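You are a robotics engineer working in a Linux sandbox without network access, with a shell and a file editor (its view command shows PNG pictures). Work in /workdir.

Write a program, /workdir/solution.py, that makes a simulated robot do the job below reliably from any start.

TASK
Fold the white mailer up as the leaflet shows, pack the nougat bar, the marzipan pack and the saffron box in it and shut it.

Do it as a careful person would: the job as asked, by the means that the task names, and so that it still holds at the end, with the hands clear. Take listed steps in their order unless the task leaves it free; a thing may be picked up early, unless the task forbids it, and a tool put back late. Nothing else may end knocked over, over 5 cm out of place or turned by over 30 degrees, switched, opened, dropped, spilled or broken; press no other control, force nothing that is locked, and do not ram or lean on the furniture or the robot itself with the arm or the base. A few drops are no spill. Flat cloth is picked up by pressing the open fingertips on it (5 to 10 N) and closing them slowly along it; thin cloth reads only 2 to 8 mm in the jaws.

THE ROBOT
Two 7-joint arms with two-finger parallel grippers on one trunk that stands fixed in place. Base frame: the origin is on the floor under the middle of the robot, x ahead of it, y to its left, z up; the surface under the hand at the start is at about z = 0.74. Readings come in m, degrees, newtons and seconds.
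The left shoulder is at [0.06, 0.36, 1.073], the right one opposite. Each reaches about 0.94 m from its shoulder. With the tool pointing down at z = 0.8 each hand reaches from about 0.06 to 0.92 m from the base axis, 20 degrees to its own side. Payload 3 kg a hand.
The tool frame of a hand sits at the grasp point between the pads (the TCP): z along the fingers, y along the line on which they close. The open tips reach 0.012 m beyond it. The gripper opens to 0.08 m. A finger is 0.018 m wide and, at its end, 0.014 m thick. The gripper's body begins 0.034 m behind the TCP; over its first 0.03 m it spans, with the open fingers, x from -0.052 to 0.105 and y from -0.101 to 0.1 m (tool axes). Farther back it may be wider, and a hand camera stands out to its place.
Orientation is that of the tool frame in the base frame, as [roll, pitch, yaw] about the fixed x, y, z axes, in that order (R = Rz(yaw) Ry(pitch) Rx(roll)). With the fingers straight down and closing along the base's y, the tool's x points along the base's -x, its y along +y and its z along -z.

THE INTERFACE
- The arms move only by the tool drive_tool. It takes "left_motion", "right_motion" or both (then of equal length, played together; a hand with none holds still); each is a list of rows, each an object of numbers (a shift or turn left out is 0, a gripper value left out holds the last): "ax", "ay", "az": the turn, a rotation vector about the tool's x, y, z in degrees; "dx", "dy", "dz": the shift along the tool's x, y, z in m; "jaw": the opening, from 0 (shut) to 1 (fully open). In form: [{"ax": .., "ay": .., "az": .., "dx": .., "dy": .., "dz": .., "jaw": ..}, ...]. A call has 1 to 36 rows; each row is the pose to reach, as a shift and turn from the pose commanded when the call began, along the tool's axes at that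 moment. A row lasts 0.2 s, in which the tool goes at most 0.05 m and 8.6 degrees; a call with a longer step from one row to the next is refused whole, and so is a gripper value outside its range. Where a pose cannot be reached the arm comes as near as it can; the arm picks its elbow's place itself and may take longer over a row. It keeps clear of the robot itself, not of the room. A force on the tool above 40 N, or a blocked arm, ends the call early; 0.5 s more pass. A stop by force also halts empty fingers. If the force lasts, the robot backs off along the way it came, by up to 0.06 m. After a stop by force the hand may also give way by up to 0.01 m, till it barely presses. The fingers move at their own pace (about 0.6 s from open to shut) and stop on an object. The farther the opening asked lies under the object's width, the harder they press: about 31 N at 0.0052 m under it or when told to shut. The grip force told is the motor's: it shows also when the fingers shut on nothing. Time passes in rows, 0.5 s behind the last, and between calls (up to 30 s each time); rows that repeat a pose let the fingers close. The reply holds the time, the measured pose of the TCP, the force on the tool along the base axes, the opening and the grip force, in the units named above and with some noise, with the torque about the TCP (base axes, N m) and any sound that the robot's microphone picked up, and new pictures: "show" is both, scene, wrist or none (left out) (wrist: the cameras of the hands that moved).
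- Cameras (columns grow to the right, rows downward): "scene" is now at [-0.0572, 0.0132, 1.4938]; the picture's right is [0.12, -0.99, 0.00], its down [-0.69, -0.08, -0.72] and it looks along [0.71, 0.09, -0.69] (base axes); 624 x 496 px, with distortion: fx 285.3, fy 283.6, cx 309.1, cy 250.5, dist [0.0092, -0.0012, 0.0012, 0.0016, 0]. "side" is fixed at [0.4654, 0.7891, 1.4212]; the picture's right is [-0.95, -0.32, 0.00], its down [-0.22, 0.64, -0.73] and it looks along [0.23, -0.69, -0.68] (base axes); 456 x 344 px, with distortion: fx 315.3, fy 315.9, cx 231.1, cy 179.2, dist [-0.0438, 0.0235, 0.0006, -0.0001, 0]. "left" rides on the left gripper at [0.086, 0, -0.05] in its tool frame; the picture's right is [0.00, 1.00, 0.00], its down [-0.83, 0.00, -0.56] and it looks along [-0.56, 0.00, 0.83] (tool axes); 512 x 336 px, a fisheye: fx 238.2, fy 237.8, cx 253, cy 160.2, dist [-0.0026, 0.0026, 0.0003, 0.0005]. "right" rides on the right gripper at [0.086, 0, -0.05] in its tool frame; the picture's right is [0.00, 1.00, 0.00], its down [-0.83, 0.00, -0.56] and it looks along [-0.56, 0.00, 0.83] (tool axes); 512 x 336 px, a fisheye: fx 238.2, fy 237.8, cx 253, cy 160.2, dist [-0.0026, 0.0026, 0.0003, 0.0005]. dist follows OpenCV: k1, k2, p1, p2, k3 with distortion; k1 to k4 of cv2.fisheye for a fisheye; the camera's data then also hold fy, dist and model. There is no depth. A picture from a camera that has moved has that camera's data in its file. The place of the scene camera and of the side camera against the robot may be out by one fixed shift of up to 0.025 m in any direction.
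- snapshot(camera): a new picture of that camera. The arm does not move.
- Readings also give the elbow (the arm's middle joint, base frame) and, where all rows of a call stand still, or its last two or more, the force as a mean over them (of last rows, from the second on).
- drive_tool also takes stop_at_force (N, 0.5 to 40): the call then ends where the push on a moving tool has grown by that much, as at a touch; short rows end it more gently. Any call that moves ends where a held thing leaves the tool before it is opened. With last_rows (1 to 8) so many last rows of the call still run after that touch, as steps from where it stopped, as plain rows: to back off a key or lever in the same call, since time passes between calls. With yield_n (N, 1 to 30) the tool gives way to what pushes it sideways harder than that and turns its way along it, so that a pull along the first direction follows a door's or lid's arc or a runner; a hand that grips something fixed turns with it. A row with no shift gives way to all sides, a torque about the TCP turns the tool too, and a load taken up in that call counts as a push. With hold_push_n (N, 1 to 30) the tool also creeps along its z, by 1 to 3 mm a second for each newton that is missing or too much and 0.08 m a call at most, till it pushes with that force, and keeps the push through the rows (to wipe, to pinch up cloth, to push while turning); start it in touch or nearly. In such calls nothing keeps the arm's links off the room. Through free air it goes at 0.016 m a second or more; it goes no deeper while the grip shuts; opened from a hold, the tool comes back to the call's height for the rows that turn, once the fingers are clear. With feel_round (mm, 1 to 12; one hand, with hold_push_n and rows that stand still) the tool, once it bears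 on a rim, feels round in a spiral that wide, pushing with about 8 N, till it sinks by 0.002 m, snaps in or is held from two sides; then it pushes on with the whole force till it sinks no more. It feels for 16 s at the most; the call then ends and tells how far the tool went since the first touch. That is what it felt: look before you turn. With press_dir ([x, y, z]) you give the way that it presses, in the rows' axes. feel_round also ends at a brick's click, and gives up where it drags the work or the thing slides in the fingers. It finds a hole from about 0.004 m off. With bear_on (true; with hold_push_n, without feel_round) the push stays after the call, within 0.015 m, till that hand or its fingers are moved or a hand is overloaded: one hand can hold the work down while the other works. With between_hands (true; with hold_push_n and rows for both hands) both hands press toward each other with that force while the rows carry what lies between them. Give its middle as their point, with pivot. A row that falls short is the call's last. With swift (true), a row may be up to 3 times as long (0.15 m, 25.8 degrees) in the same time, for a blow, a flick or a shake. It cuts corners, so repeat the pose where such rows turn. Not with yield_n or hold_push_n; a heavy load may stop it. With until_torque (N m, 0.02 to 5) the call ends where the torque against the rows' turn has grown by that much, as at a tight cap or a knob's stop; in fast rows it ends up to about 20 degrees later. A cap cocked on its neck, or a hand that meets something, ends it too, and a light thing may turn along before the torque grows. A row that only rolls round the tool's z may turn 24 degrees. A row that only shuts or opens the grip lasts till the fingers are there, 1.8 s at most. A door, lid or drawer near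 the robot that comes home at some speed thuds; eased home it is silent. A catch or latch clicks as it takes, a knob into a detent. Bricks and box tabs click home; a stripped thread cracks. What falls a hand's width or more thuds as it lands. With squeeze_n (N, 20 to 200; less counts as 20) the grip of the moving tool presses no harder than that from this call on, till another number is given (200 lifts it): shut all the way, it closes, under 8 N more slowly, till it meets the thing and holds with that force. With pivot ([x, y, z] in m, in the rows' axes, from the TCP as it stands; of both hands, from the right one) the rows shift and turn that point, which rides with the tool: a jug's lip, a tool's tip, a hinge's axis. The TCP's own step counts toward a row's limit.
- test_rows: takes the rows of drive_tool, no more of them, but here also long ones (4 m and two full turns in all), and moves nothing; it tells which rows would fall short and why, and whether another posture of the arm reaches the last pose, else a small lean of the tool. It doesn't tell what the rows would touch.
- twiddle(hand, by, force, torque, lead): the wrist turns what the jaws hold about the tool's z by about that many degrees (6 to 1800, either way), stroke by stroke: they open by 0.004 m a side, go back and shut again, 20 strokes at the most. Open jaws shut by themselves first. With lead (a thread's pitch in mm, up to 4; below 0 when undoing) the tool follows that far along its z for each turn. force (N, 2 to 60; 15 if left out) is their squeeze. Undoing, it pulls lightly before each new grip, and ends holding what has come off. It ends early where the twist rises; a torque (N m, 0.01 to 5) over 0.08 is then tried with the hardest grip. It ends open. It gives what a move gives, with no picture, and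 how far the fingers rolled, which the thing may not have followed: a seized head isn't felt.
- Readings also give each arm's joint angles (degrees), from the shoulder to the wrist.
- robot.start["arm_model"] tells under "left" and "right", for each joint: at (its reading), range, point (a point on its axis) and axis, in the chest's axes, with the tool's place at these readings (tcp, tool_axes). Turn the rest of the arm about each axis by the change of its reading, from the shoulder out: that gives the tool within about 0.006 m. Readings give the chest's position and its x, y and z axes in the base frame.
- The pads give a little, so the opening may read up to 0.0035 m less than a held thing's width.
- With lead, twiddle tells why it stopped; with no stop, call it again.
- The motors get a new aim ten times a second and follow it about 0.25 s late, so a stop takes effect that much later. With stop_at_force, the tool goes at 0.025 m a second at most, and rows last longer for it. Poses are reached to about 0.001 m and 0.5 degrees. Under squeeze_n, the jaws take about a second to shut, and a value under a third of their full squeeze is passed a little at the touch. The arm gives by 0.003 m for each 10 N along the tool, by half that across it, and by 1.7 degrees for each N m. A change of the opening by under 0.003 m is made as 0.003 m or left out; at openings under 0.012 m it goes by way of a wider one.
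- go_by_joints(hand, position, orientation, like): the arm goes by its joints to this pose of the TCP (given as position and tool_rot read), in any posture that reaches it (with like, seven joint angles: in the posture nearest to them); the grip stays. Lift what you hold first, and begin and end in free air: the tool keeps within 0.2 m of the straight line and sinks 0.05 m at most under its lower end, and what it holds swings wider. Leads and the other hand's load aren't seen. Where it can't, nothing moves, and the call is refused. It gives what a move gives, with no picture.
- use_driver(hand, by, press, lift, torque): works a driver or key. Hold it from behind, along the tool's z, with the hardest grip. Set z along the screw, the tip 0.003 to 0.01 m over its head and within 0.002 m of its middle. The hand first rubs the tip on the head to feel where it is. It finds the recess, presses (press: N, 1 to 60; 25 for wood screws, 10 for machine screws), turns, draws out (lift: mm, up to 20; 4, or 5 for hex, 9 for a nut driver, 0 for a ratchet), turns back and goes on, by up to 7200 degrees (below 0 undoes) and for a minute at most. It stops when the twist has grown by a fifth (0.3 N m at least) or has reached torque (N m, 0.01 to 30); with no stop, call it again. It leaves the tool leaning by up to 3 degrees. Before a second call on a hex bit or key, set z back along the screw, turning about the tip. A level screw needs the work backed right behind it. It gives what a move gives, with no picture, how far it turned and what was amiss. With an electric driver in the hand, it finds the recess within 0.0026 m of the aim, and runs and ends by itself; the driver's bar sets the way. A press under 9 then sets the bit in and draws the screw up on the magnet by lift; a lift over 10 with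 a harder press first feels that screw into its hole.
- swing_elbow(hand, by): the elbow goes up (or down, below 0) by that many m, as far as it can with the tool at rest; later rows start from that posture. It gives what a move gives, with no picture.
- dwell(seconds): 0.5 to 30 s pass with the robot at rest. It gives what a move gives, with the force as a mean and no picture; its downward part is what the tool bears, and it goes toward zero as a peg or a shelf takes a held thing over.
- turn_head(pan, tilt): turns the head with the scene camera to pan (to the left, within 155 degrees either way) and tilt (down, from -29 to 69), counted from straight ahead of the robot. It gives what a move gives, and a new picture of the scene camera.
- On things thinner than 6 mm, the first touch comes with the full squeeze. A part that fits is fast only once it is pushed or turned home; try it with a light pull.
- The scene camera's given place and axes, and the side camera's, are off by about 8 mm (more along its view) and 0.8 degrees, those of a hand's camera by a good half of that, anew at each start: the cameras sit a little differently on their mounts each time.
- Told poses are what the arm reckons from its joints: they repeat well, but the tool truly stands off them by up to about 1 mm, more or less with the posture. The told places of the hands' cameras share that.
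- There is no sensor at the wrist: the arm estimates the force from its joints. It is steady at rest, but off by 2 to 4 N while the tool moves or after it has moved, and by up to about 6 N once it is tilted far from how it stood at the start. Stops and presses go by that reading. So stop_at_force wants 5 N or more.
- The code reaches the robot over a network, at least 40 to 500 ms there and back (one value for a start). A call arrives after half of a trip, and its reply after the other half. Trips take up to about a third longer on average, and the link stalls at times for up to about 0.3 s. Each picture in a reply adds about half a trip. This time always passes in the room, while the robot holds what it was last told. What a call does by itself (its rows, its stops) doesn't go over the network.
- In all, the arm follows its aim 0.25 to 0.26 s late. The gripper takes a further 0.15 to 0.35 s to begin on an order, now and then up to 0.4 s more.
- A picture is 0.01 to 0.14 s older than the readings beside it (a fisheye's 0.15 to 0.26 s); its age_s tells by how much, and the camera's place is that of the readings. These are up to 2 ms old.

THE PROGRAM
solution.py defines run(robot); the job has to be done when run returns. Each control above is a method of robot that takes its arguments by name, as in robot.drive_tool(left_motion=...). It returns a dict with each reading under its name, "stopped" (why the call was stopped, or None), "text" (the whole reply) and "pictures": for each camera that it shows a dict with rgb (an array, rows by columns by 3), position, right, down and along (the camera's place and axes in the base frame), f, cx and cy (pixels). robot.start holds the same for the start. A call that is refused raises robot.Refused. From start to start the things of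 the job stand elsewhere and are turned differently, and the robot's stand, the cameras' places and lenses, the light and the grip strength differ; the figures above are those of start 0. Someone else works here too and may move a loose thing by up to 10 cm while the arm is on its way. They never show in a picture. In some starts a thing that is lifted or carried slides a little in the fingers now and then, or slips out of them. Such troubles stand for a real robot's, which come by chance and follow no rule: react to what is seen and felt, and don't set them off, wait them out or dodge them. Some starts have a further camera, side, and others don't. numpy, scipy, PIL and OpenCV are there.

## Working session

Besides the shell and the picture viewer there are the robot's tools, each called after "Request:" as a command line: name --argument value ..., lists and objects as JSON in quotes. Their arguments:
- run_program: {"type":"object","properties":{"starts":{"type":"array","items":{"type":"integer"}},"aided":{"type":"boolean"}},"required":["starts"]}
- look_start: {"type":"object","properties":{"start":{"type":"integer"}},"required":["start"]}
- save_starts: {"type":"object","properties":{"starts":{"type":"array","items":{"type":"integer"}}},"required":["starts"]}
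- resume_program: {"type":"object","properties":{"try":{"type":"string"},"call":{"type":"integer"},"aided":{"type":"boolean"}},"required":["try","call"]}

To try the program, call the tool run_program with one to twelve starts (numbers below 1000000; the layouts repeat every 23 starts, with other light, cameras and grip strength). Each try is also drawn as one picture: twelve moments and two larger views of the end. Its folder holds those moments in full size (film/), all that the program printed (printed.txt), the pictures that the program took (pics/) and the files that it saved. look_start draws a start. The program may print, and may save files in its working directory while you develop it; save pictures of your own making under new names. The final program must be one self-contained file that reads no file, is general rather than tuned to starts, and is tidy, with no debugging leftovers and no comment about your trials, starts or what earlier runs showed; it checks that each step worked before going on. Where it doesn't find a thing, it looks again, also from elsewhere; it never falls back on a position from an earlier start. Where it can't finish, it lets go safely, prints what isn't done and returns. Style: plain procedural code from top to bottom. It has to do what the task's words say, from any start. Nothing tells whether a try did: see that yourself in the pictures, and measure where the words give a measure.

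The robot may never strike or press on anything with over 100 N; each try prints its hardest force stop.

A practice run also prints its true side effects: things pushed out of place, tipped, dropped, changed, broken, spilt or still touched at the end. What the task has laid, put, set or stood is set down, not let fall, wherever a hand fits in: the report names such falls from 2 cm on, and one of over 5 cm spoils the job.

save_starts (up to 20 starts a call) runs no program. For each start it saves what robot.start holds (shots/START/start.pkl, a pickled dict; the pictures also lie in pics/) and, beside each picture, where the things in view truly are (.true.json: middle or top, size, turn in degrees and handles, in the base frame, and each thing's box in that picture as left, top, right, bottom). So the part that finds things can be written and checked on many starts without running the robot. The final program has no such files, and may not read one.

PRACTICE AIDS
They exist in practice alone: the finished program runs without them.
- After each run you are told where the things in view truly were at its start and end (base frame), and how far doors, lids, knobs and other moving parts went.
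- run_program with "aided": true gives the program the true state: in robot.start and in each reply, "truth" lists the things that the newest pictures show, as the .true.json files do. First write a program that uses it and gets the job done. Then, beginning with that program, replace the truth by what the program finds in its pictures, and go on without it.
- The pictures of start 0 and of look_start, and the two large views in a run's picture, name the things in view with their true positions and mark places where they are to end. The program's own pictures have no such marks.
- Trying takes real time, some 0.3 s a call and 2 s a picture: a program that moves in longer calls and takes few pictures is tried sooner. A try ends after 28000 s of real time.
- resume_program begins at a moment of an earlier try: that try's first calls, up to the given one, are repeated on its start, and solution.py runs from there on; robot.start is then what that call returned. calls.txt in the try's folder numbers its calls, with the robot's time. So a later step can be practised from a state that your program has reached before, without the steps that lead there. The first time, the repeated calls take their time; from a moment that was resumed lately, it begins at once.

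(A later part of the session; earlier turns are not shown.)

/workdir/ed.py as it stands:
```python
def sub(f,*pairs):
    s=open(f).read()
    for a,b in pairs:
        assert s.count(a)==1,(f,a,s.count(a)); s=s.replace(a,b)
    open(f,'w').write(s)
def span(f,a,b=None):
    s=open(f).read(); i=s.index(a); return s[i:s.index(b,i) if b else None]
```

Request:
run_program --starts '[157,122,103,85]' --aided true

```text
start 157: the program ran to its end; ended at 401 s after 183 calls; force stops 0; side effects: parcel right side is still touched; parcel right inner is still touched; picture: runs/129_start157/film.png
truly, at the start (base frame, m): white mailer middle [0.616, 0.035, 0.741], turned 9.0 degrees; nougat bar middle [0.686, -0.278, 0.754], turned 9.0 degrees; white mailer inside top [0.616, 0.039, 0.743], turned 9.0 degrees; marzipan pack middle [0.698, -0.362, 0.755], turned 9.0 degrees; saffron box middle [0.711, -0.446, 0.754], turned 9.0 degrees; white mailer back wall middle [0.603, 0.124, 0.741], turned to -0.0 degrees (shut 90.0, open 0.0); white mailer left back ear middle [0.484, 0.104, 0.741], turned to 0.0 degrees (shut 90.0, open 0.0); white mailer lid middle [0.589, 0.211, 0.741], turned to -0.0 degrees (shut 90.0, open 0.0); white mailer left lid wing middle [0.479, 0.194, 0.741], turned to 0.0 degrees (shut 90.0, open 0.0); goods tray middle [0.698, -0.362, 0.746], turned 9.0 degrees; white mailer left outer wall middle [0.486, 0.015, 0.741], turned to -0.0 degrees (shut 90.0, open 0.0); white mailer tuck flap middle [0.576, 0.295, 0.741], turned to -0.0 degrees (shut 90.0, open 0.0); white mailer right back ear middle [0.722, 0.141, 0.741], turned to 0.0 degrees (shut 90.0, open 0.0); white mailer left wall top middle [0.449, 0.009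, 0.741], turned to 0.0 degrees (shut 90.0, open 0.0); white mailer right lid wing middle [0.7, 0.228, 0.741], turned to 0.0 degrees (shut 90.0, open 0.0); white mailer left inner wall middle [0.414, 0.004, 0.741], turned to 0.0 degrees (shut 90.0, open 0.0)
truly, at the end (base frame, m): white mailer middle [0.581, 0.151, 0.742], turned 100.0 degrees; nougat bar middle [0.686, -0.278, 0.754], turned 9.0 degrees; white mailer inside top [0.577, 0.15, 0.743], turned 100.0 degrees; marzipan pack middle [0.698, -0.362, 0.755], turned 9.0 degrees; saffron box middle [0.711, -0.446, 0.754], turned 9.0 degrees; white mailer right inner wall middle [0.565, 0.241, 0.776], turned to 89.9 degrees (shut 90.0, open 0.0); white mailer right outer wall middle [0.564, 0.248, 0.775], turned to 89.7 degrees (shut 90.0, open 0.0); white mailer right front ear middle [0.595, 0.25, 0.774], turned to 89.5 degrees (shut 90.0, open 0.0); white mailer right wall top middle [0.564, 0.244, 0.809], turned to 90.5 degrees (shut 90.0, open 0.0); white mailer right back ear middle [0.533, 0.239, 0.774], turned to 89.5 degrees (shut 90.0, open 0.0); white mailer front wall middle [0.637, 0.161, 0.775], turned to 89.2 degrees (shut 90.0, open 0.0); white mailer back wall middle [0.525, 0.141, 0.775], turned to 89.1 degrees (shut 90.0, open 0.0); white mailer right lid wing middle [0.46, 0.243, 0.839], turned to 0.1 degrees (shut 90.0, open 0.0); white mailer lid middle [0.48, 0.132, 0.839], turned to -55.2 degrees (shut 90.0, open 0.0); white mailer left inner wall middle [0.597, 0.061, 0.776], turned to 91.1 degrees (shut 90.0, open 0.0); white mailer left front ear middle [0.629, 0.063, 0.774], turned to 89.5 degrees (shut 90.0, open 0.0)
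truly, parts that move: white mailer back wall turns from 90 (shut) to 0 (open) degrees: -0 at the start, -0 to 92.1 on the way, 89.1 at the end; white mailer left back ear turns from 90 (shut) to 0 (open) degrees: 0 at the start, 0 to 120.6 on the way, 89.5 at the end; white mailer lid turns from 90 (shut) to 0 (open) degrees: -0 at the start, -88 to 15 on the way, -55.2 at the end; white mailer left lid wing turns from 90 (shut) to 0 (open) degrees: 0 at the start, -0.4 to 2.7 on the way, 0.6 at the end; white mailer left outer wall turns from 90 (shut) to 0 (open) degrees: -0 at the start, -0 to 90.4 on the way, 89.6 at the end; white mailer tuck flap turns from 90 (shut) to 0 (open) degrees: -0 at the start, -0.6 to 86.1 on the way, 51.9 at the end; white mailer right back ear turns from 90 (shut) to 0 (open) degrees: 0 at the start, 0 to 172 on the way, 89.5 at the end; white mailer left wall top turns from 90 (shut) to 0 (open) degrees: 0 at the start, 0 to 97.4 on the way, 88.3 at the end

start 122: the program ran to its end; ended at 421 s after 186 calls; force stops 1, the hardest at 42 N; side effects: parcel right side is still touched; parcel right inner is still touched; picture: runs/129_start122/film.png
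truly, at the start (base frame, m): white mailer middle [0.663, 0.187, 0.741], turned -13.0 degrees; nougat bar middle [0.764, -0.192, 0.754], turned -98.0 degrees; white mailer inside top [0.663, 0.191, 0.743], turned -13.0 degrees; marzipan pack middle [0.68, -0.18, 0.755], turned -98.0 degrees; saffron box middle [0.596, -0.168, 0.754], turned -98.0 degrees; white mailer left back ear middle [0.565, 0.3, 0.741], turned to 0.0 degrees (shut 90.0, open 0.0); white mailer back wall middle [0.682, 0.275, 0.741], turned to -0.0 degrees (shut 90.0, open 0.0); white mailer left outer wall middle [0.534, 0.216, 0.741], turned to -0.0 degrees (shut 90.0, open 0.0); goods tray middle [0.68, -0.18, 0.746], turned -98.0 degrees; white mailer left wall top middle [0.498, 0.224, 0.741], turned to 0.0 degrees (shut 90.0, open 0.0); white mailer left lid wing middle [0.592, 0.385, 0.741], turned to 0.0 degrees (shut 90.0, open 0.0); white mailer lid middle [0.701, 0.361, 0.741], turned to -0.0 degrees (shut 90.0, open 0.0); white mailer left inner wall middle [0.462, 0.232, 0.741], turned to 0.0 degrees (shut 90.0, open 0.0); white mailer left front ear middle [0.526, 0.127, 0.741], turned to -0.0 degrees (shut 90.0, open 0.0); white mailer front wall middle [0.643, 0.099, 0.741], turned to 0.0 degrees (shut 90.0, open 0.0); white mailer right back ear middle [0.799, 0.247, 0.741], turned to 0.0 degrees (shut 90.0, open 0.0)
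truly, at the end (base frame, m): white mailer middle [0.581, 0.154, 0.741], turned 101.0 degrees; nougat bar middle [0.764, -0.192, 0.754], turned -98.0 degrees; white mailer inside top [0.577, 0.154, 0.743], turned 101.0 degrees; marzipan pack middle [0.68, -0.18, 0.755], turned -98.0 degrees; saffron box middle [0.596, -0.168, 0.754], turned -98.0 degrees; white mailer right inner wall middle [0.564, 0.245, 0.776], turned to 97.7 degrees (shut 90.0, open 0.0); white mailer right outer wall middle [0.563, 0.251, 0.775], turned to 89.8 degrees (shut 90.0, open 0.0); white mailer right front ear middle [0.595, 0.254, 0.774], turned to 89.5 degrees (shut 90.0, open 0.0); white mailer right wall top middle [0.564, 0.248, 0.809], turned to 82.6 degrees (shut 90.0, open 0.0); white mailer right back ear middle [0.533, 0.242, 0.774], turned to 89.5 degrees (shut 90.0, open 0.0); white mailer front wall middle [0.637, 0.165, 0.775], turned to 89.2 degrees (shut 90.0, open 0.0); white mailer back wall middle [0.525, 0.144, 0.775], turned to 89.1 degrees (shut 90.0, open 0.0); white mailer right lid wing middle [0.459, 0.245, 0.839], turned to 0.1 degrees (shut 90.0, open 0.0); white mailer lid middle [0.48, 0.135, 0.839], turned to -55.1 degrees (shut 90.0, open 0.0); white mailer left inner wall middle [0.598, 0.065, 0.776], turned to 91.4 degrees (shut 90.0, open 0.0); white mailer left front ear middle [0.63, 0.067, 0.774], turned to 89.5 degrees (shut 90.0, open 0.0)
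truly, parts that move: white mailer left back ear turns from 90 (shut) to 0 (open) degrees: 0 at the start, 0 to 120.3 on the way, 89.5 at the end; white mailer back wall turns from 90 (shut) to 0 (open) degrees: -0 at the start, -0 to 92.1 on the way, 89.1 at the end; white mailer left outer wall turns from 90 (shut) to 0 (open) degrees: -0 at the start, -0 to 90.4 on the way, 89.6 at the end; white mailer left wall top turns from 90 (shut) to 0 (open) degrees: 0 at the start, 0 to 89.1 on the way, 88 at the end; white mailer left lid wing turns from 90 (shut) to 0 (open) degrees: 0 at the start, -0.2 to 2 on the way, 0.8 at the end; white mailer lid turns from 90 (shut) to 0 (open) degrees: -0 at the start, -88.1 to 14.8 on the way, -55.1 at the end; white mailer left inner wall turns from 90 (shut) to 0 (open) degrees: 0 at the start, 0 to 110.2 on the way, 91.4 at the end; white mailer left front ear turns from 90 (shut) to 0 (open) degrees: -0 at the start, -34.2 to 162.7 on the way, 89.5 at the end

start 103: the program ran to its end; ended at 360 s after 176 calls; force stops 0; side effects: parcel right side is still touched; parcel right inner is still touched; picture: runs/129_start103/film.png
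truly, at the start (base frame, m): white mailer middle [0.582, -0.038, 0.741], turned 39.0 degrees; nougat bar middle [0.558, -0.394, 0.754], turned 138.0 degrees; white mailer inside top [0.58, -0.035, 0.743], turned 39.0 degrees; marzipan pack middle [0.615, -0.331, 0.755], turned 138.0 degrees; saffron box middle [0.672, -0.269, 0.754], turned 138.0 degrees; goods tray middle [0.615, -0.331, 0.746], turned 138.0 degrees; white mailer left lid wing middle [0.383, 0.031, 0.741], turned to 0.0 degrees (shut 90.0, open 0.0); white mailer lid middle [0.47, 0.101, 0.741], turned to -0.0 degrees (shut 90.0, open 0.0); white mailer left back ear middle [0.433, -0.044, 0.741], turned to 0.0 degrees (shut 90.0, open 0.0); white mailer back wall middle [0.526, 0.032, 0.741], turned to -0.0 degrees (shut 90.0, open 0.0); white mailer tuck flap middle [0.417, 0.167, 0.741], turned to -0.0 degrees (shut 90.0, open 0.0); white mailer left outer wall middle [0.479, -0.121, 0.741], turned to -0.0 degrees (shut 90.0, open 0.0); white mailer left front ear middle [0.544, -0.182, 0.741], turned to -0.0 degrees (shut 90.0, open 0.0); white mailer left wall top middle [0.451, -0.144, 0.741], turned to 0.0 degrees (shut 90.0, open 0.0); white mailer right lid wing middle [0.558, 0.171, 0.741], turned to 0.0 degrees (shut 90.0, open 0.0); white mailer left inner wall middle [0.422, -0.167, 0.741], turned to 0.0 degrees (shut 90.0, open 0.0)
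truly, at the end (base frame, m): white mailer middle [0.579, 0.154, 0.742], turned 100.0 degrees; nougat bar middle [0.558, -0.394, 0.754], turned 138.0 degrees; white mailer inside top [0.575, 0.153, 0.743], turned 100.0 degrees; marzipan pack middle [0.615, -0.331, 0.755], turned 138.0 degrees; saffron box middle [0.672, -0.269, 0.754], turned 138.0 degrees; white mailer right inner wall middle [0.562, 0.244, 0.776], turned to 91.0 degrees (shut 90.0, open 0.0); white mailer right outer wall middle [0.561, 0.25, 0.775], turned to 89.9 degrees (shut 90.0, open 0.0); white mailer right front ear middle [0.593, 0.253, 0.774], turned to 89.5 degrees (shut 90.0, open 0.0); white mailer right wall top middle [0.562, 0.247, 0.809], turned to 89.5 degrees (shut 90.0, open 0.0); white mailer right back ear middle [0.53, 0.241, 0.774], turned to 89.5 degrees (shut 90.0, open 0.0); white mailer front wall middle [0.635, 0.164, 0.775], turned to 89.2 degrees (shut 90.0, open 0.0); white mailer back wall middle [0.523, 0.143, 0.775], turned to 89.1 degrees (shut 90.0, open 0.0); white mailer right lid wing middle [0.457, 0.245, 0.84], turned to 0.1 degrees (shut 90.0, open 0.0); white mailer lid middle [0.478, 0.135, 0.84], turned to -54.7 degrees (shut 90.0, open 0.0); white mailer left inner wall middle [0.595, 0.064, 0.776], turned to 91.4 degrees (shut 90.0, open 0.0); white mailer left front ear middle [0.627, 0.066, 0.774], turned to 89.5 degrees (shut 90.0, open 0.0)
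truly, parts that move: white mailer left lid wing turns from 90 (shut) to 0 (open) degrees: 0 at the start, -0.3 to 2.2 on the way, 0.5 at the end; white mailer lid turns from 90 (shut) to 0 (open) degrees: -0 at the start, -86.5 to 15 on the way, -54.7 at the end; white mailer left back ear turns from 90 (shut) to 0 (open) degrees: 0 at the start, 0 to 120.7 on the way, 89.5 at the end; white mailer back wall turns from 90 (shut) to 0 (open) degrees: -0 at the start, -0 to 92.1 on the way, 89.1 at the end; white mailer tuck flap turns from 90 (shut) to 0 (open) degrees: -0 at the start, -0.2 to 85.6 on the way, 51.4 at the end; white mailer left outer wall turns from 90 (shut) to 0 (open) degrees: -0 at the start, -0 to 90.4 on the way, 89.6 at the end; white mailer left front ear turns from 90 (shut) to 0 (open) degrees: -0 at the start, -35.4 to 161.9 on the way, 89.5 at the end; white mailer left wall top turns from 90 (shut) to 0 (open) degrees: 0 at the start, -2 to 89.4 on the way, 87.9 at the end

start 85: the program ran to its end; ended at 361 s after 172 calls; force stops 0; side effects: parcel right side is still touched; parcel right inner is still touched; picture: runs/129_start85/film.png
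truly, at the start (base frame, m): white mailer middle [0.499, 0.045, 0.741], turned -124.0 degrees; nougat bar middle [0.481, -0.235, 0.754], turned 59.0 degrees; white mailer inside top [0.502, 0.043, 0.743], turned -124.0 degrees; marzipan pack middle [0.554, -0.279, 0.755], turned 59.0 degrees; saffron box middle [0.627, -0.322, 0.754], turned 59.0 degrees; white mailer front wall middle [0.425, 0.095, 0.741], turned to 0.0 degrees (shut 90.0, open 0.0); white mailer right front ear middle [0.358, -0.005, 0.741], turned to -0.0 degrees (shut 90.0, open 0.0); white mailer right outer wall middle [0.425, -0.064, 0.741], turned to -0.0 degrees (shut 90.0, open 0.0); white mailer right wall top middle [0.404, -0.095, 0.741], turned to 0.0 degrees (shut 90.0, open 0.0); goods tray middle [0.554, -0.279, 0.746], turned 59.0 degrees; white mailer right inner wall middle [0.384, -0.125, 0.741], turned to 0.0 degrees (shut 90.0, open 0.0); white mailer back wall middle [0.574, -0.005, 0.741], turned to -0.0 degrees (shut 90.0, open 0.0); white mailer right back ear middle [0.505, -0.104, 0.741], turned to 0.0 degrees (shut 90.0, open 0.0); white mailer left front ear middle [0.493, 0.194, 0.741], turned to -0.0 degrees (shut 90.0, open 0.0); white mailer left outer wall middle [0.573, 0.155, 0.741], turned to -0.0 degrees (shut 90.0, open 0.0); white mailer left wall top middle [0.594, 0.185, 0.741], turned to 0.0 degrees (shut 90.0, open 0.0)
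truly, at the end (base frame, m): white mailer middle [0.583, 0.153, 0.742], turned 101.0 degrees; nougat bar middle [0.481, -0.235, 0.754], turned 59.0 degrees; white mailer inside top [0.579, 0.152, 0.743], turned 101.0 degrees; marzipan pack middle [0.554, -0.279, 0.755], turned 59.0 degrees; saffron box middle [0.627, -0.322, 0.754], turned 59.0 degrees; white mailer right inner wall middle [0.566, 0.244, 0.776], turned to 96.3 degrees (shut 90.0, open 0.0); white mailer right outer wall middle [0.565, 0.25, 0.775], turned to 89.7 degrees (shut 90.0, open 0.0); white mailer right front ear middle [0.597, 0.253, 0.774], turned to 89.5 degrees (shut 90.0, open 0.0); white mailer right wall top middle [0.565, 0.247, 0.809], turned to 84.1 degrees (shut 90.0, open 0.0); white mailer right back ear middle [0.534, 0.241, 0.774], turned to 89.5 degrees (shut 90.0, open 0.0); white mailer front wall middle [0.639, 0.164, 0.775], turned to 89.1 degrees (shut 90.0, open 0.0); white mailer back wall middle [0.527, 0.143, 0.775], turned to 89.3 degrees (shut 90.0, open 0.0); white mailer right lid wing middle [0.461, 0.244, 0.839], turned to 0.3 degrees (shut 90.0, open 0.0); white mailer lid middle [0.482, 0.134, 0.839], turned to -55.6 degrees (shut 90.0, open 0.0); white mailer left inner wall middle [0.6, 0.063, 0.776], turned to 91.0 degrees (shut 90.0, open 0.0); white mailer left front ear middle [0.632, 0.066, 0.774], turned to 89.5 degrees (shut 90.0, open 0.0)
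truly, parts that move: white mailer front wall turns from 90 (shut) to 0 (open) degrees: 0 at the start, 0 to 151.6 on the way, 89.1 at the end; white mailer right front ear turns from 90 (shut) to 0 (open) degrees: -0 at the start, -35 to 171.9 on the way, 89.5 at the end; white mailer right outer wall turns from 90 (shut) to 0 (open) degrees: -0 at the start, -0 to 90.2 on the way, 89.7 at the end; white mailer right wall top turns from 90 (shut) to 0 (open) degrees: 0 at the start, 0 to 98.2 on the way, 84.1 at the end; white mailer right inner wall turns from 90 (shut) to 0 (open) degrees: 0 at the start, 0 to 100.1 on the way, 96.3 at the end; white mailer back wall turns from 90 (shut) to 0 (open) degrees: -0 at the start, -0 to 91.5 on the way, 89.3 at the end; white mailer right back ear turns from 90 (shut) to 0 (open) degrees: 0 at the start, 0 to 172 on the way, 89.5 at the end; white mailer left front ear turns from 90 (shut) to 0 (open) degrees: -0 at the start, -35 to 161.4 on the way, 89.5 at the end
```

```bash
cd /workdir && for d in runs/129*; do echo $d; grep -E "^[0-9]+   [lr] |TROUBLE|BUG" $d/log.txt | grep -v done | sed 's/  */ /g'; done
```

```text
runs/129_start103
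115 r sq 19.0 10.2 f10 z30.3 [3 2 5] 
116 r shut z26.0 [ 3 -2 24] 
117 r open z29.0 [ 0 -1 0] 
118 r 11 z26.0 [ 3 -4 31] 
120 r sq 9.6 9.6 f2 z29.0 [3 0 2] 
121 r shut z24.7 [ 2 -1 21] CLICK
165 l sq 9.4 9.4 f12 z29.9 [-1 1 4] 
166 l shut z24.1 [ 0 5 24] CLICK
runs/129_start122
115 r sq 19.7 12.2 f10 z30.2 [0 0 2] 
117 r sq 10.5 10.5 f4 z31.1 [-2 0 -2] 
118 r shut z25.6 [-2 -3 20] 
119 r open z27.9 [-1 0 -1] 
120 r 8 z24.8 [ 2 -3 32] 
122 r sq 9.2 9.2 f8 z29.5 [3 0 3] 
123 r shut z24.6 [-1 -1 20] CLICK
168 l sq 20.3 13.5 f11 z29.9 [-2 1 2] 
170 l sq 11.6 11.6 f9 z29.5 [-2 0 -1] 
171 l shut z26.0 [ 4 4 27] 
172 l open z26.1 [ 0 0 -1] 
173 l 8 z26.0 [ 0 -1 2] the tool passed its limit at 42 N (the re 
175 l sq 9.5 9.5 f11 z27.5 [-2 0 -2] 
176 l shut z25.0 [ 1 5 24] CLICK
runs/129_start157
115 r sq 19.6 13.6 f12 z30.8 [ 2 -1 4] 
117 r sq 10.4 10.4 f7 z31.4 [-2 -1 -1] 
118 r shut z25.9 [-2 -4 25] 
119 r open z28.1 [-2 0 -1] 
120 r 8 z25.8 [-1 -5 38] 
122 r sq 9.6 9.6 f10 z28.8 [2 2 2] 
123 r shut z24.7 [-1 -4 24] CLICK
168 l sq 19.6 12.0 f11 z30.1 [-2 1 1] 
170 l sq 10.0 10.0 f6 z29.2 [-1 2 0] 
171 l shut z25.9 [ 4 4 27] 
172 l open z25.7 [-1 1 -1] 
173 l 8 z23.4 [ 2 4 38] CLICK
runs/129_start85
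115 r sq 9.9 9.9 f11 z29.5 [ 0 0 -1] 
116 r shut z24.8 [-2 -5 20] CLICK
161 l sq 16.4 9.6 f9 z29.7 [-2 -1 3] CLICK
162 l shut z24.0 [ 2 2 22] CLICK
```

```bash
cd /workdir && grep -n "def roll_in" -A95 steps.py && cat click_tail.py && cat fin && cat mk
```

```text
422:def roll_in(hand, side):
423-    """Sweep the inner wall over the ears, and squeeze and press it until its tabs click; False if the side was not up."""
424-    def over(out, z, lean=15):
425-        return tool((side * out, -5, z), 270, lean, 90 - 90 * side, (0, side * 36, 0))
426-
427-    S['clicks'] = 0
428-    work({hand: over(107, 118)}, jaw={hand: 58})
429-    work({hand: [over(95 + 50 * cos(angle), 71 + 50 * sin(angle)) for angle in range(105, 181, 15)]}, step=10)
430-    work({hand: [over(54, 50, 8), over(56, 29, 0)]}, step=8)
431-    work({hand: astride_side(side, 29, out=92)}, jaw={hand: 30}, step=2, squeeze_n=200)
432-    for width, depth in ((10.5, 14), (10.5, 10), (8.5, 8), (10.5, 5), (8.5, 5), (9.5, 5), (8.5, 5)):
433-        work({hand: [astride_side(side, 29)] * 3}, jaw={hand: width})
434-        if opening(hand) > 11.8:
435-            work({hand: [astride_side(side, 30, 7), astride_side(side, 29)]}, twist=2)
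436-        if opening(hand) < 11.8:
437-            work({hand: astride_side(side, depth)}, step=1.2, stop_at_force=34)
438-            if S['clicks']:
439-                S['angles'].update({(name, side): 90 for name in ('front ear', 'back ear', 'outer', 'top', 'inner')})
440-                work({hand: astride_side(side, 28)}, jaw={hand: 25})
441-                work({hand: astride_side(side, 24)}, step=1.5)
442-                grip(hand, 0)
443-                return True
444-            if measured(hand)[2, 3] < TABLE + 18:
445-                let_go(hand, 120)
446-                return False
447-        work({hand: astride_side(side, 29)}, jaw={hand: 24})
448-    raise Trouble('the tabs of the %s wall did not click in' % HANDS[side])
449-
450-
451-def leave_side(hand):
452-    """Let go of a side wall, pressing its tabs fully home on the way."""
453-    grip(hand, 24)
454-    bear_on(hand, 22)
455-    back_off(hand, 110)
456-
457-
458-def close_left_side():
459-    """The left hand holds the back wall upright by the flap while the right one rolls the side in."""
460-    for _ in range(3):
461-        prebend_left()
462-        take_flap()
463-        let_go('right', 50)
464-        swing({'right': S['box'] @ above(under_side(-1, 17, extra=25), 80)}, jaw={'right': 0})
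465-        overhangs = least('to_edge', S['box'][None], [(-195, -5, 0)])[0] < 0
466-        start = -4 if overhangs else 14
467-        grasp = inv(flap_hold(72, -27, 0, np.eye(4))) @ local('left')
468-        upright = [flap_hold(*stage, 0, grasp) for stage in legs((72, -27), (92, -12), 3)]
469-        work({'right': [under_side(-1, start, extra=25), under_side(-1, start)]}, step=10)
470-        raise_side('right', -1, start)
471-        work({'left': upright}, step=10)
472-        if roll_in('right', -1):
473-            break
474-        work({'left': upright[::-1]}, step=10)
475-        let_go('left', 70)
476-        park('left')
477-        S['angles'].update(OPEN_BACK | {('outer', -1): 5})
478-        take_again('right', front_hold(CORNER[1]))
479-    else:
480-        raise Trouble('the left wall could not be raised')
481-    S['box'] = S['box'] @ shift(0, -8)  # the hand at the flap pushes the box ahead a little
482-    S['angles'].update(front=90, back=90, lid=-13)
483-    look('right', 'left')
484-    fold_flap()
485-
486-
487-def fold_flap():
488-    grasp = inv(flap_hold(*FLAP_FOLD[0], np.eye(4))) @ local('left')
489-    work({'left': [flap_hold(*stage, grasp) for stage in route(FLAP_FOLD, 5)]}, step=15, twist=5)
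490-    if not holds_card('left'):
491-        raise Trouble('the flap slipped from the fingers')
492-    let_go('left', 70)
493-    S['angles'].update(lid=-55, flap=52)
494-    look('left', ranges={'lid': (-80, -20)})
495-    park('left')
496-
497-
498-# ---------------------------------------------------------------- the right side
499-
500-def right_tips(u, v, z=42, lean=10, forward=0):
501-    return shift(u, v, z) @ turn(X, forward) @ tool((0, 0, 0), 270, lean, 0)
502-
503-
504-RIGHT_BACK_EAR = [right_tips(*point) for point in (
505-    (195, 76, 44, 20, 12), (137, 74, 44, 20, 12), (136, 45, 42, 15, 8), (124, 26, 42, 10, 3), (102, 16), (80, 18), (68, 32), (68, 43))]
506-RIGHT_FRONT_EAR = [right_tips(*point) for point in (
507-    (135, -95), (140, -60), (134, -40), (122, -25), (102, -16), (80, -18), (68, -32), (68, -43))]
508-
509-
510-def fourth_place():
511-    scenes = [{'right': [astride_side(-1, 24), front_hold(CORNER[-1], roll=-10)]},
512-              {'right': [front_hold(CORNER[-1])],
513-               'left': RIGHT_BACK_EAR[::3] + RIGHT_FRONT_EAR[::3] + [under_side(1, 21, extra=25), under_side(1, 55), astride_side(1, 24)]}]
514-    return best_place((580, 150, 100), range(70, 141, 10), scenes, shape(S['angles']), [(-98, 0), (95, 0)])
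515-
516-
517-def fold_right_ears():
def roll_in(hand, side):
    def over(out, z, lean=15):
        return tool((side * out, -5, z), 270, lean, 90 - 90 * side, (0, side * 36, 0))
    S['clicks'] = 0
    work({hand: over(107, 118)}, jaw={hand: 58})
    work({hand: [over(95 + 50 * cos(angle), 71 + 50 * sin(angle)) for angle in range(105, 181, 15)]}, step=10)
    work({hand: [over(54, 50, 8), over(56, 29, 0)]}, step=8)
    work({hand: astride_side(side, 29, out=92)}, jaw={hand: 30}, step=2, squeeze_n=200)
    def note(t):
        r=S['reply']; log(' ',hand[0],t,'z%.1f'%(measured(hand)[2,3]-TABLE),I(S['box'][:3,:3].T@r[hand+'_ft_force']),(r['stopped'] or '')[44:85],'CLICK'*(S['clicks']>0))
    for k,(width,depth,step) in enumerate(PLAN):
        work({hand: [astride_side(side, 29)] * 3}, jaw={hand: width}); w=opening(hand)
        if opening(hand) > 11.8:
            work({hand: [astride_side(side, 30, 7), astride_side(side, 29)]}, twist=2)
        note('sq %.1f %.1f f%.0f'%(w,opening(hand),S['reply'][hand+'_finger_force']))
        if opening(hand) < 11.8:
            work({hand: astride_side(side, 15)}, step=1.5, stop_at_force=34); note('shut')
            if not S['clicks']: grip(hand,24); note('open')
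            if not S['clicks']: work({hand: astride_side(side, depth)}, step=step, stop_at_force=40); note(depth)
        if S['clicks']:
            note('done')
            S['angles'].update({(name, side): 90 for name in ('front ear', 'back ear', 'outer', 'top', 'inner')})
            work({hand: astride_side(side, 28)}, jaw={hand: 25})
            work({hand: astride_side(side, 24)}, step=1.5)
            grip(hand, 0)
            return True
        work({hand: astride_side(side, 29)}, jaw={hand: 24})
    raise Trouble('no click')
PLAN=[(8,11,0.6),(8,8,0.6),(6,5,1.2),(8,0,3),(6,0,3)]
#!/usr/bin/env python3
# fin : build the final solution.py and list unused names
import ast,collections,builtins
s=''.join(open('/workdir/'+f).read() for f in('lib.py','see.py','plan.py','steps.py','close.py','job.py'))
t=ast.parse(s); open('/workdir/solution.py','w').write(s)
loads=collections.Counter(n.id for n in ast.walk(t) if isinstance(n,ast.Name) and isinstance(n.ctx,ast.Load))
top=set()
for n in t.body:
    if isinstance(n,(ast.FunctionDef,ast.ClassDef)): top.add(n.name)
    elif isinstance(n,(ast.Import,ast.ImportFrom)): top|={a.asname or a.name for a in n.names}
    else: top|={m.id for m in ast.walk(n) if isinstance(m,ast.Name) and isinstance(m.ctx,ast.Store)}
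print('unused top',[n for n in top if not loads[n] and n!='run'])
for f in t.body:
    if isinstance(f,ast.FunctionDef):
        st={m.id for m in ast.walk(f) if isinstance(m,ast.Name) and isinstance(m.ctx,ast.Store)}|{a.arg for a in ast.walk(f) if isinstance(a,ast.arg)}|{g.name for g in ast.walk(f) if isinstance(g,ast.FunctionDef) and g is not f}|{h.name for h in ast.walk(f) if isinstance(h,ast.ExceptHandler) and h.name}
        ld={m.id for m in ast.walk(f) if isinstance(m,ast.Name) and isinstance(m.ctx,ast.Load)}
        if st-ld-{'_'}: print(f.name,'unused',st-ld-{'_'})
        if ld-st-top-set(dir(builtins)): print(f.name,'undefined',ld-st-top-set(dir(builtins)))
print(len(s.splitlines()),'lines, longest',max(map(len,s.splitlines())))
#!/usr/bin/env python3
# mk "play args" [RUN step]
import sys,glob,pickle,ast,zlib
a=sys.argv[1:]; s=''.join(open('/workdir/'+f).read() for f in('lib.py','see.py','plan.py','steps.py','close.py','job.py','dev.py'))
from hooks import hooked
s=hooked(s); args=a[0] if a else ''
if len(a)>2:
    f=glob.glob('/workdir/runs/%s*/mark_%s.pkl'%(a[1],a[2]))[0]; b=open(f,'rb').read()
    s+='\nSAVED=%r\n'%zlib.compress(b); print(f.split('/')[3],'call',pickle.loads(b)['D']['calls']); args='%r,'%a[2]+args
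s+='def run(robot): play(robot,%s)\n'%args if args else 'def run(robot): play(robot)\n'
ast.parse(s); open('/workdir/solution.py','w').write(s)
```

```bash
cd /workdir && cat ck.py; for d in runs/129*; do echo $d; grep -E "sq |shut|open|done| (11|8|5|0) z" $d/log.txt | cut -c1-150; done; grep -n "^def work" -A25 lib.py steps.py plan.py | head -60; grep -n "^def grip" -A10 lib.py
```

```text
import glob,re,sys
for f in sorted(sum([glob.glob('runs/%s*/moves.txt'%a) for a in sys.argv[1:]],[])):
    out=[]; prev=None
    for l in open(f):
        if 'roll_in/' not in l and not (prev and prev[0]): prev=None; continue
        H=re.findall(r'([lr])\[ *(-?\d+) +(-?\d+) +(-?\d+)\] F\[ *(-?\d+) +(-?\d+) +(-?\d+)\] w(\d+)',l)
        H=[h for h in H if 88<abs(int(h[1]))<102 and int(h[3])<33 and abs(int(h[2]))<20]
        if H and (int(H[0][6])>9 or 'stopped' in l or 'click' in l):
            h=H[0]; out.append('%s z%s %s w%s%s'%(h[0],h[3],'STOP' if 'stopped' in l else h[6]+'N',h[7],' CLICK |' if 'click' in l else ','))
    if out: print(f.split('/')[1].replace('_start','_'),*out)
runs/129_start103
115   r sq 19.0 10.2 f10 z30.3 [3 2 5]  
116   r shut z26.0 [ 3 -2 24]  
117   r open z29.0 [ 0 -1  0]  
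118   r 11 z26.0 [ 3 -4 31]  
120   r sq 9.6 9.6 f2 z29.0 [3 0 2]  
121   r shut z24.7 [ 2 -1 21]  CLICK
121   r done z24.7 [ 2 -1 21]  CLICK
165   l sq 9.4 9.4 f12 z29.9 [-1  1  4]  
166   l shut z24.1 [ 0  5 24]  CLICK
166   l done z24.1 [ 0  5 24]  CLICK
runs/129_start122
115   r sq 19.7 12.2 f10 z30.2 [0 0 2]  
117   r sq 10.5 10.5 f4 z31.1 [-2  0 -2]  
118   r shut z25.6 [-2 -3 20]  
119   r open z27.9 [-1  0 -1]  
120   r 8 z24.8 [ 2 -3 32]  
122   r sq 9.2 9.2 f8 z29.5 [3 0 3]  
123   r shut z24.6 [-1 -1 20]  CLICK
123   r done z24.6 [-1 -1 20]  CLICK
168   l sq 20.3 13.5 f11 z29.9 [-2  1  2]  
170   l sq 11.6 11.6 f9 z29.5 [-2  0 -1]  
171   l shut z26.0 [ 4  4 27]  
172   l open z26.1 [ 0  0 -1]  
173   l 8 z26.0 [ 0 -1  2] the tool passed its limit at 42 N (the re 
175   l sq 9.5 9.5 f11 z27.5 [-2  0 -2]  
176   l shut z25.0 [ 1  5 24]  CLICK
176   l done z25.0 [ 1  5 24]  CLICK
runs/129_start157
115   r sq 19.6 13.6 f12 z30.8 [ 2 -1  4]  
117   r sq 10.4 10.4 f7 z31.4 [-2 -1 -1]  
118   r shut z25.9 [-2 -4 25]  
119   r open z28.1 [-2  0 -1]  
120   r 8 z25.8 [-1 -5 38]  
122   r sq 9.6 9.6 f10 z28.8 [2 2 2]  
123   r shut z24.7 [-1 -4 24]  CLICK
123   r done z24.7 [-1 -4 24]  CLICK
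168   l sq 19.6 12.0 f11 z30.1 [-2  1  1]  
170   l sq 10.0 10.0 f6 z29.2 [-1  2  0]  
171   l shut z25.9 [ 4  4 27]  
172   l open z25.7 [-1  1 -1]  
173   l 8 z23.4 [ 2  4 38]  CLICK
173   l done z23.4 [ 2  4 38]  CLICK
runs/129_start85
115   r sq 9.9 9.9 f11 z29.5 [ 0  0 -1]  
116   r shut z24.8 [-2 -5 20]  CLICK
116   r done z24.8 [-2 -5 20]  CLICK
161   l sq 16.4 9.6 f9 z29.7 [-2 -1  3]  CLICK
162   l shut z24.0 [ 2  2 22]  CLICK
162   l done z24.0 [ 2  2 22]  CLICK
lib.py:232:def work(paths, **options):
lib.py-233-    """Like move, with the poses in the box's frame."""
lib.py-234-    return move({hand: list(S['box'] @ np.reshape(path, (-1, 4, 4))) for hand, path in paths.items()}, **options)
lib.py-235-
lib.py-236-
lib.py-237-def local(hand):
lib.py-238-    """The pose that the hand was sent to, in the box's frame."""
lib.py-239-    return inv(S['box']) @ S[hand]
lib.py-240-
lib.py-241-
lib.py-242-def grip(hand, width, **options):
lib.py-243-    move({hand: [S[hand]] * 2}, jaw={hand: width}, **options)
lib.py-244-
lib.py-245-
lib.py-246-def holds_card(hand):
lib.py-247-    return 1.2 < opening(hand) < 6
lib.py-248-
lib.py-249-
lib.py-250-def back_off(hand, distance):
lib.py-251-    move({hand: S[hand] @ shift(0, 0, -distance)})
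lib.py-252-
lib.py-253-
lib.py-254-def let_go(hand, distance):
lib.py-255-    grip(hand, 30)
lib.py-256-    back_off(hand, distance)
lib.py-257-
242:def grip(hand, width, **options):
243-    move({hand: [S[hand]] * 2}, jaw={hand: width}, **options)
244-
245-
246-def holds_card(hand):
247-    return 1.2 < opening(hand) < 6
248-
249-
250-def back_off(hand, distance):
251-    move({hand: S[hand] @ shift(0, 0, -distance)})
252-
```

```bash
cd /workdir && python3 - <<'E'
from ed import sub
sub('steps.py',("((10.5, 14), (10.5, 10), (8.5, 8), (10.5, 5), (8.5, 5), (9.5, 5), (8.5, 5))","((6, 15), (6, 12), (4, 10), (8, 5), (2, 5), (10.5, 5), (6, 5))"))
E
./mk && tail -3 solution.py
```

```text
    except Exception: log('BUG',traceback.format_exc()[-900:])
    if robot.start.get('truth'): st('end','scene left right')
def run(robot): play(robot)
```

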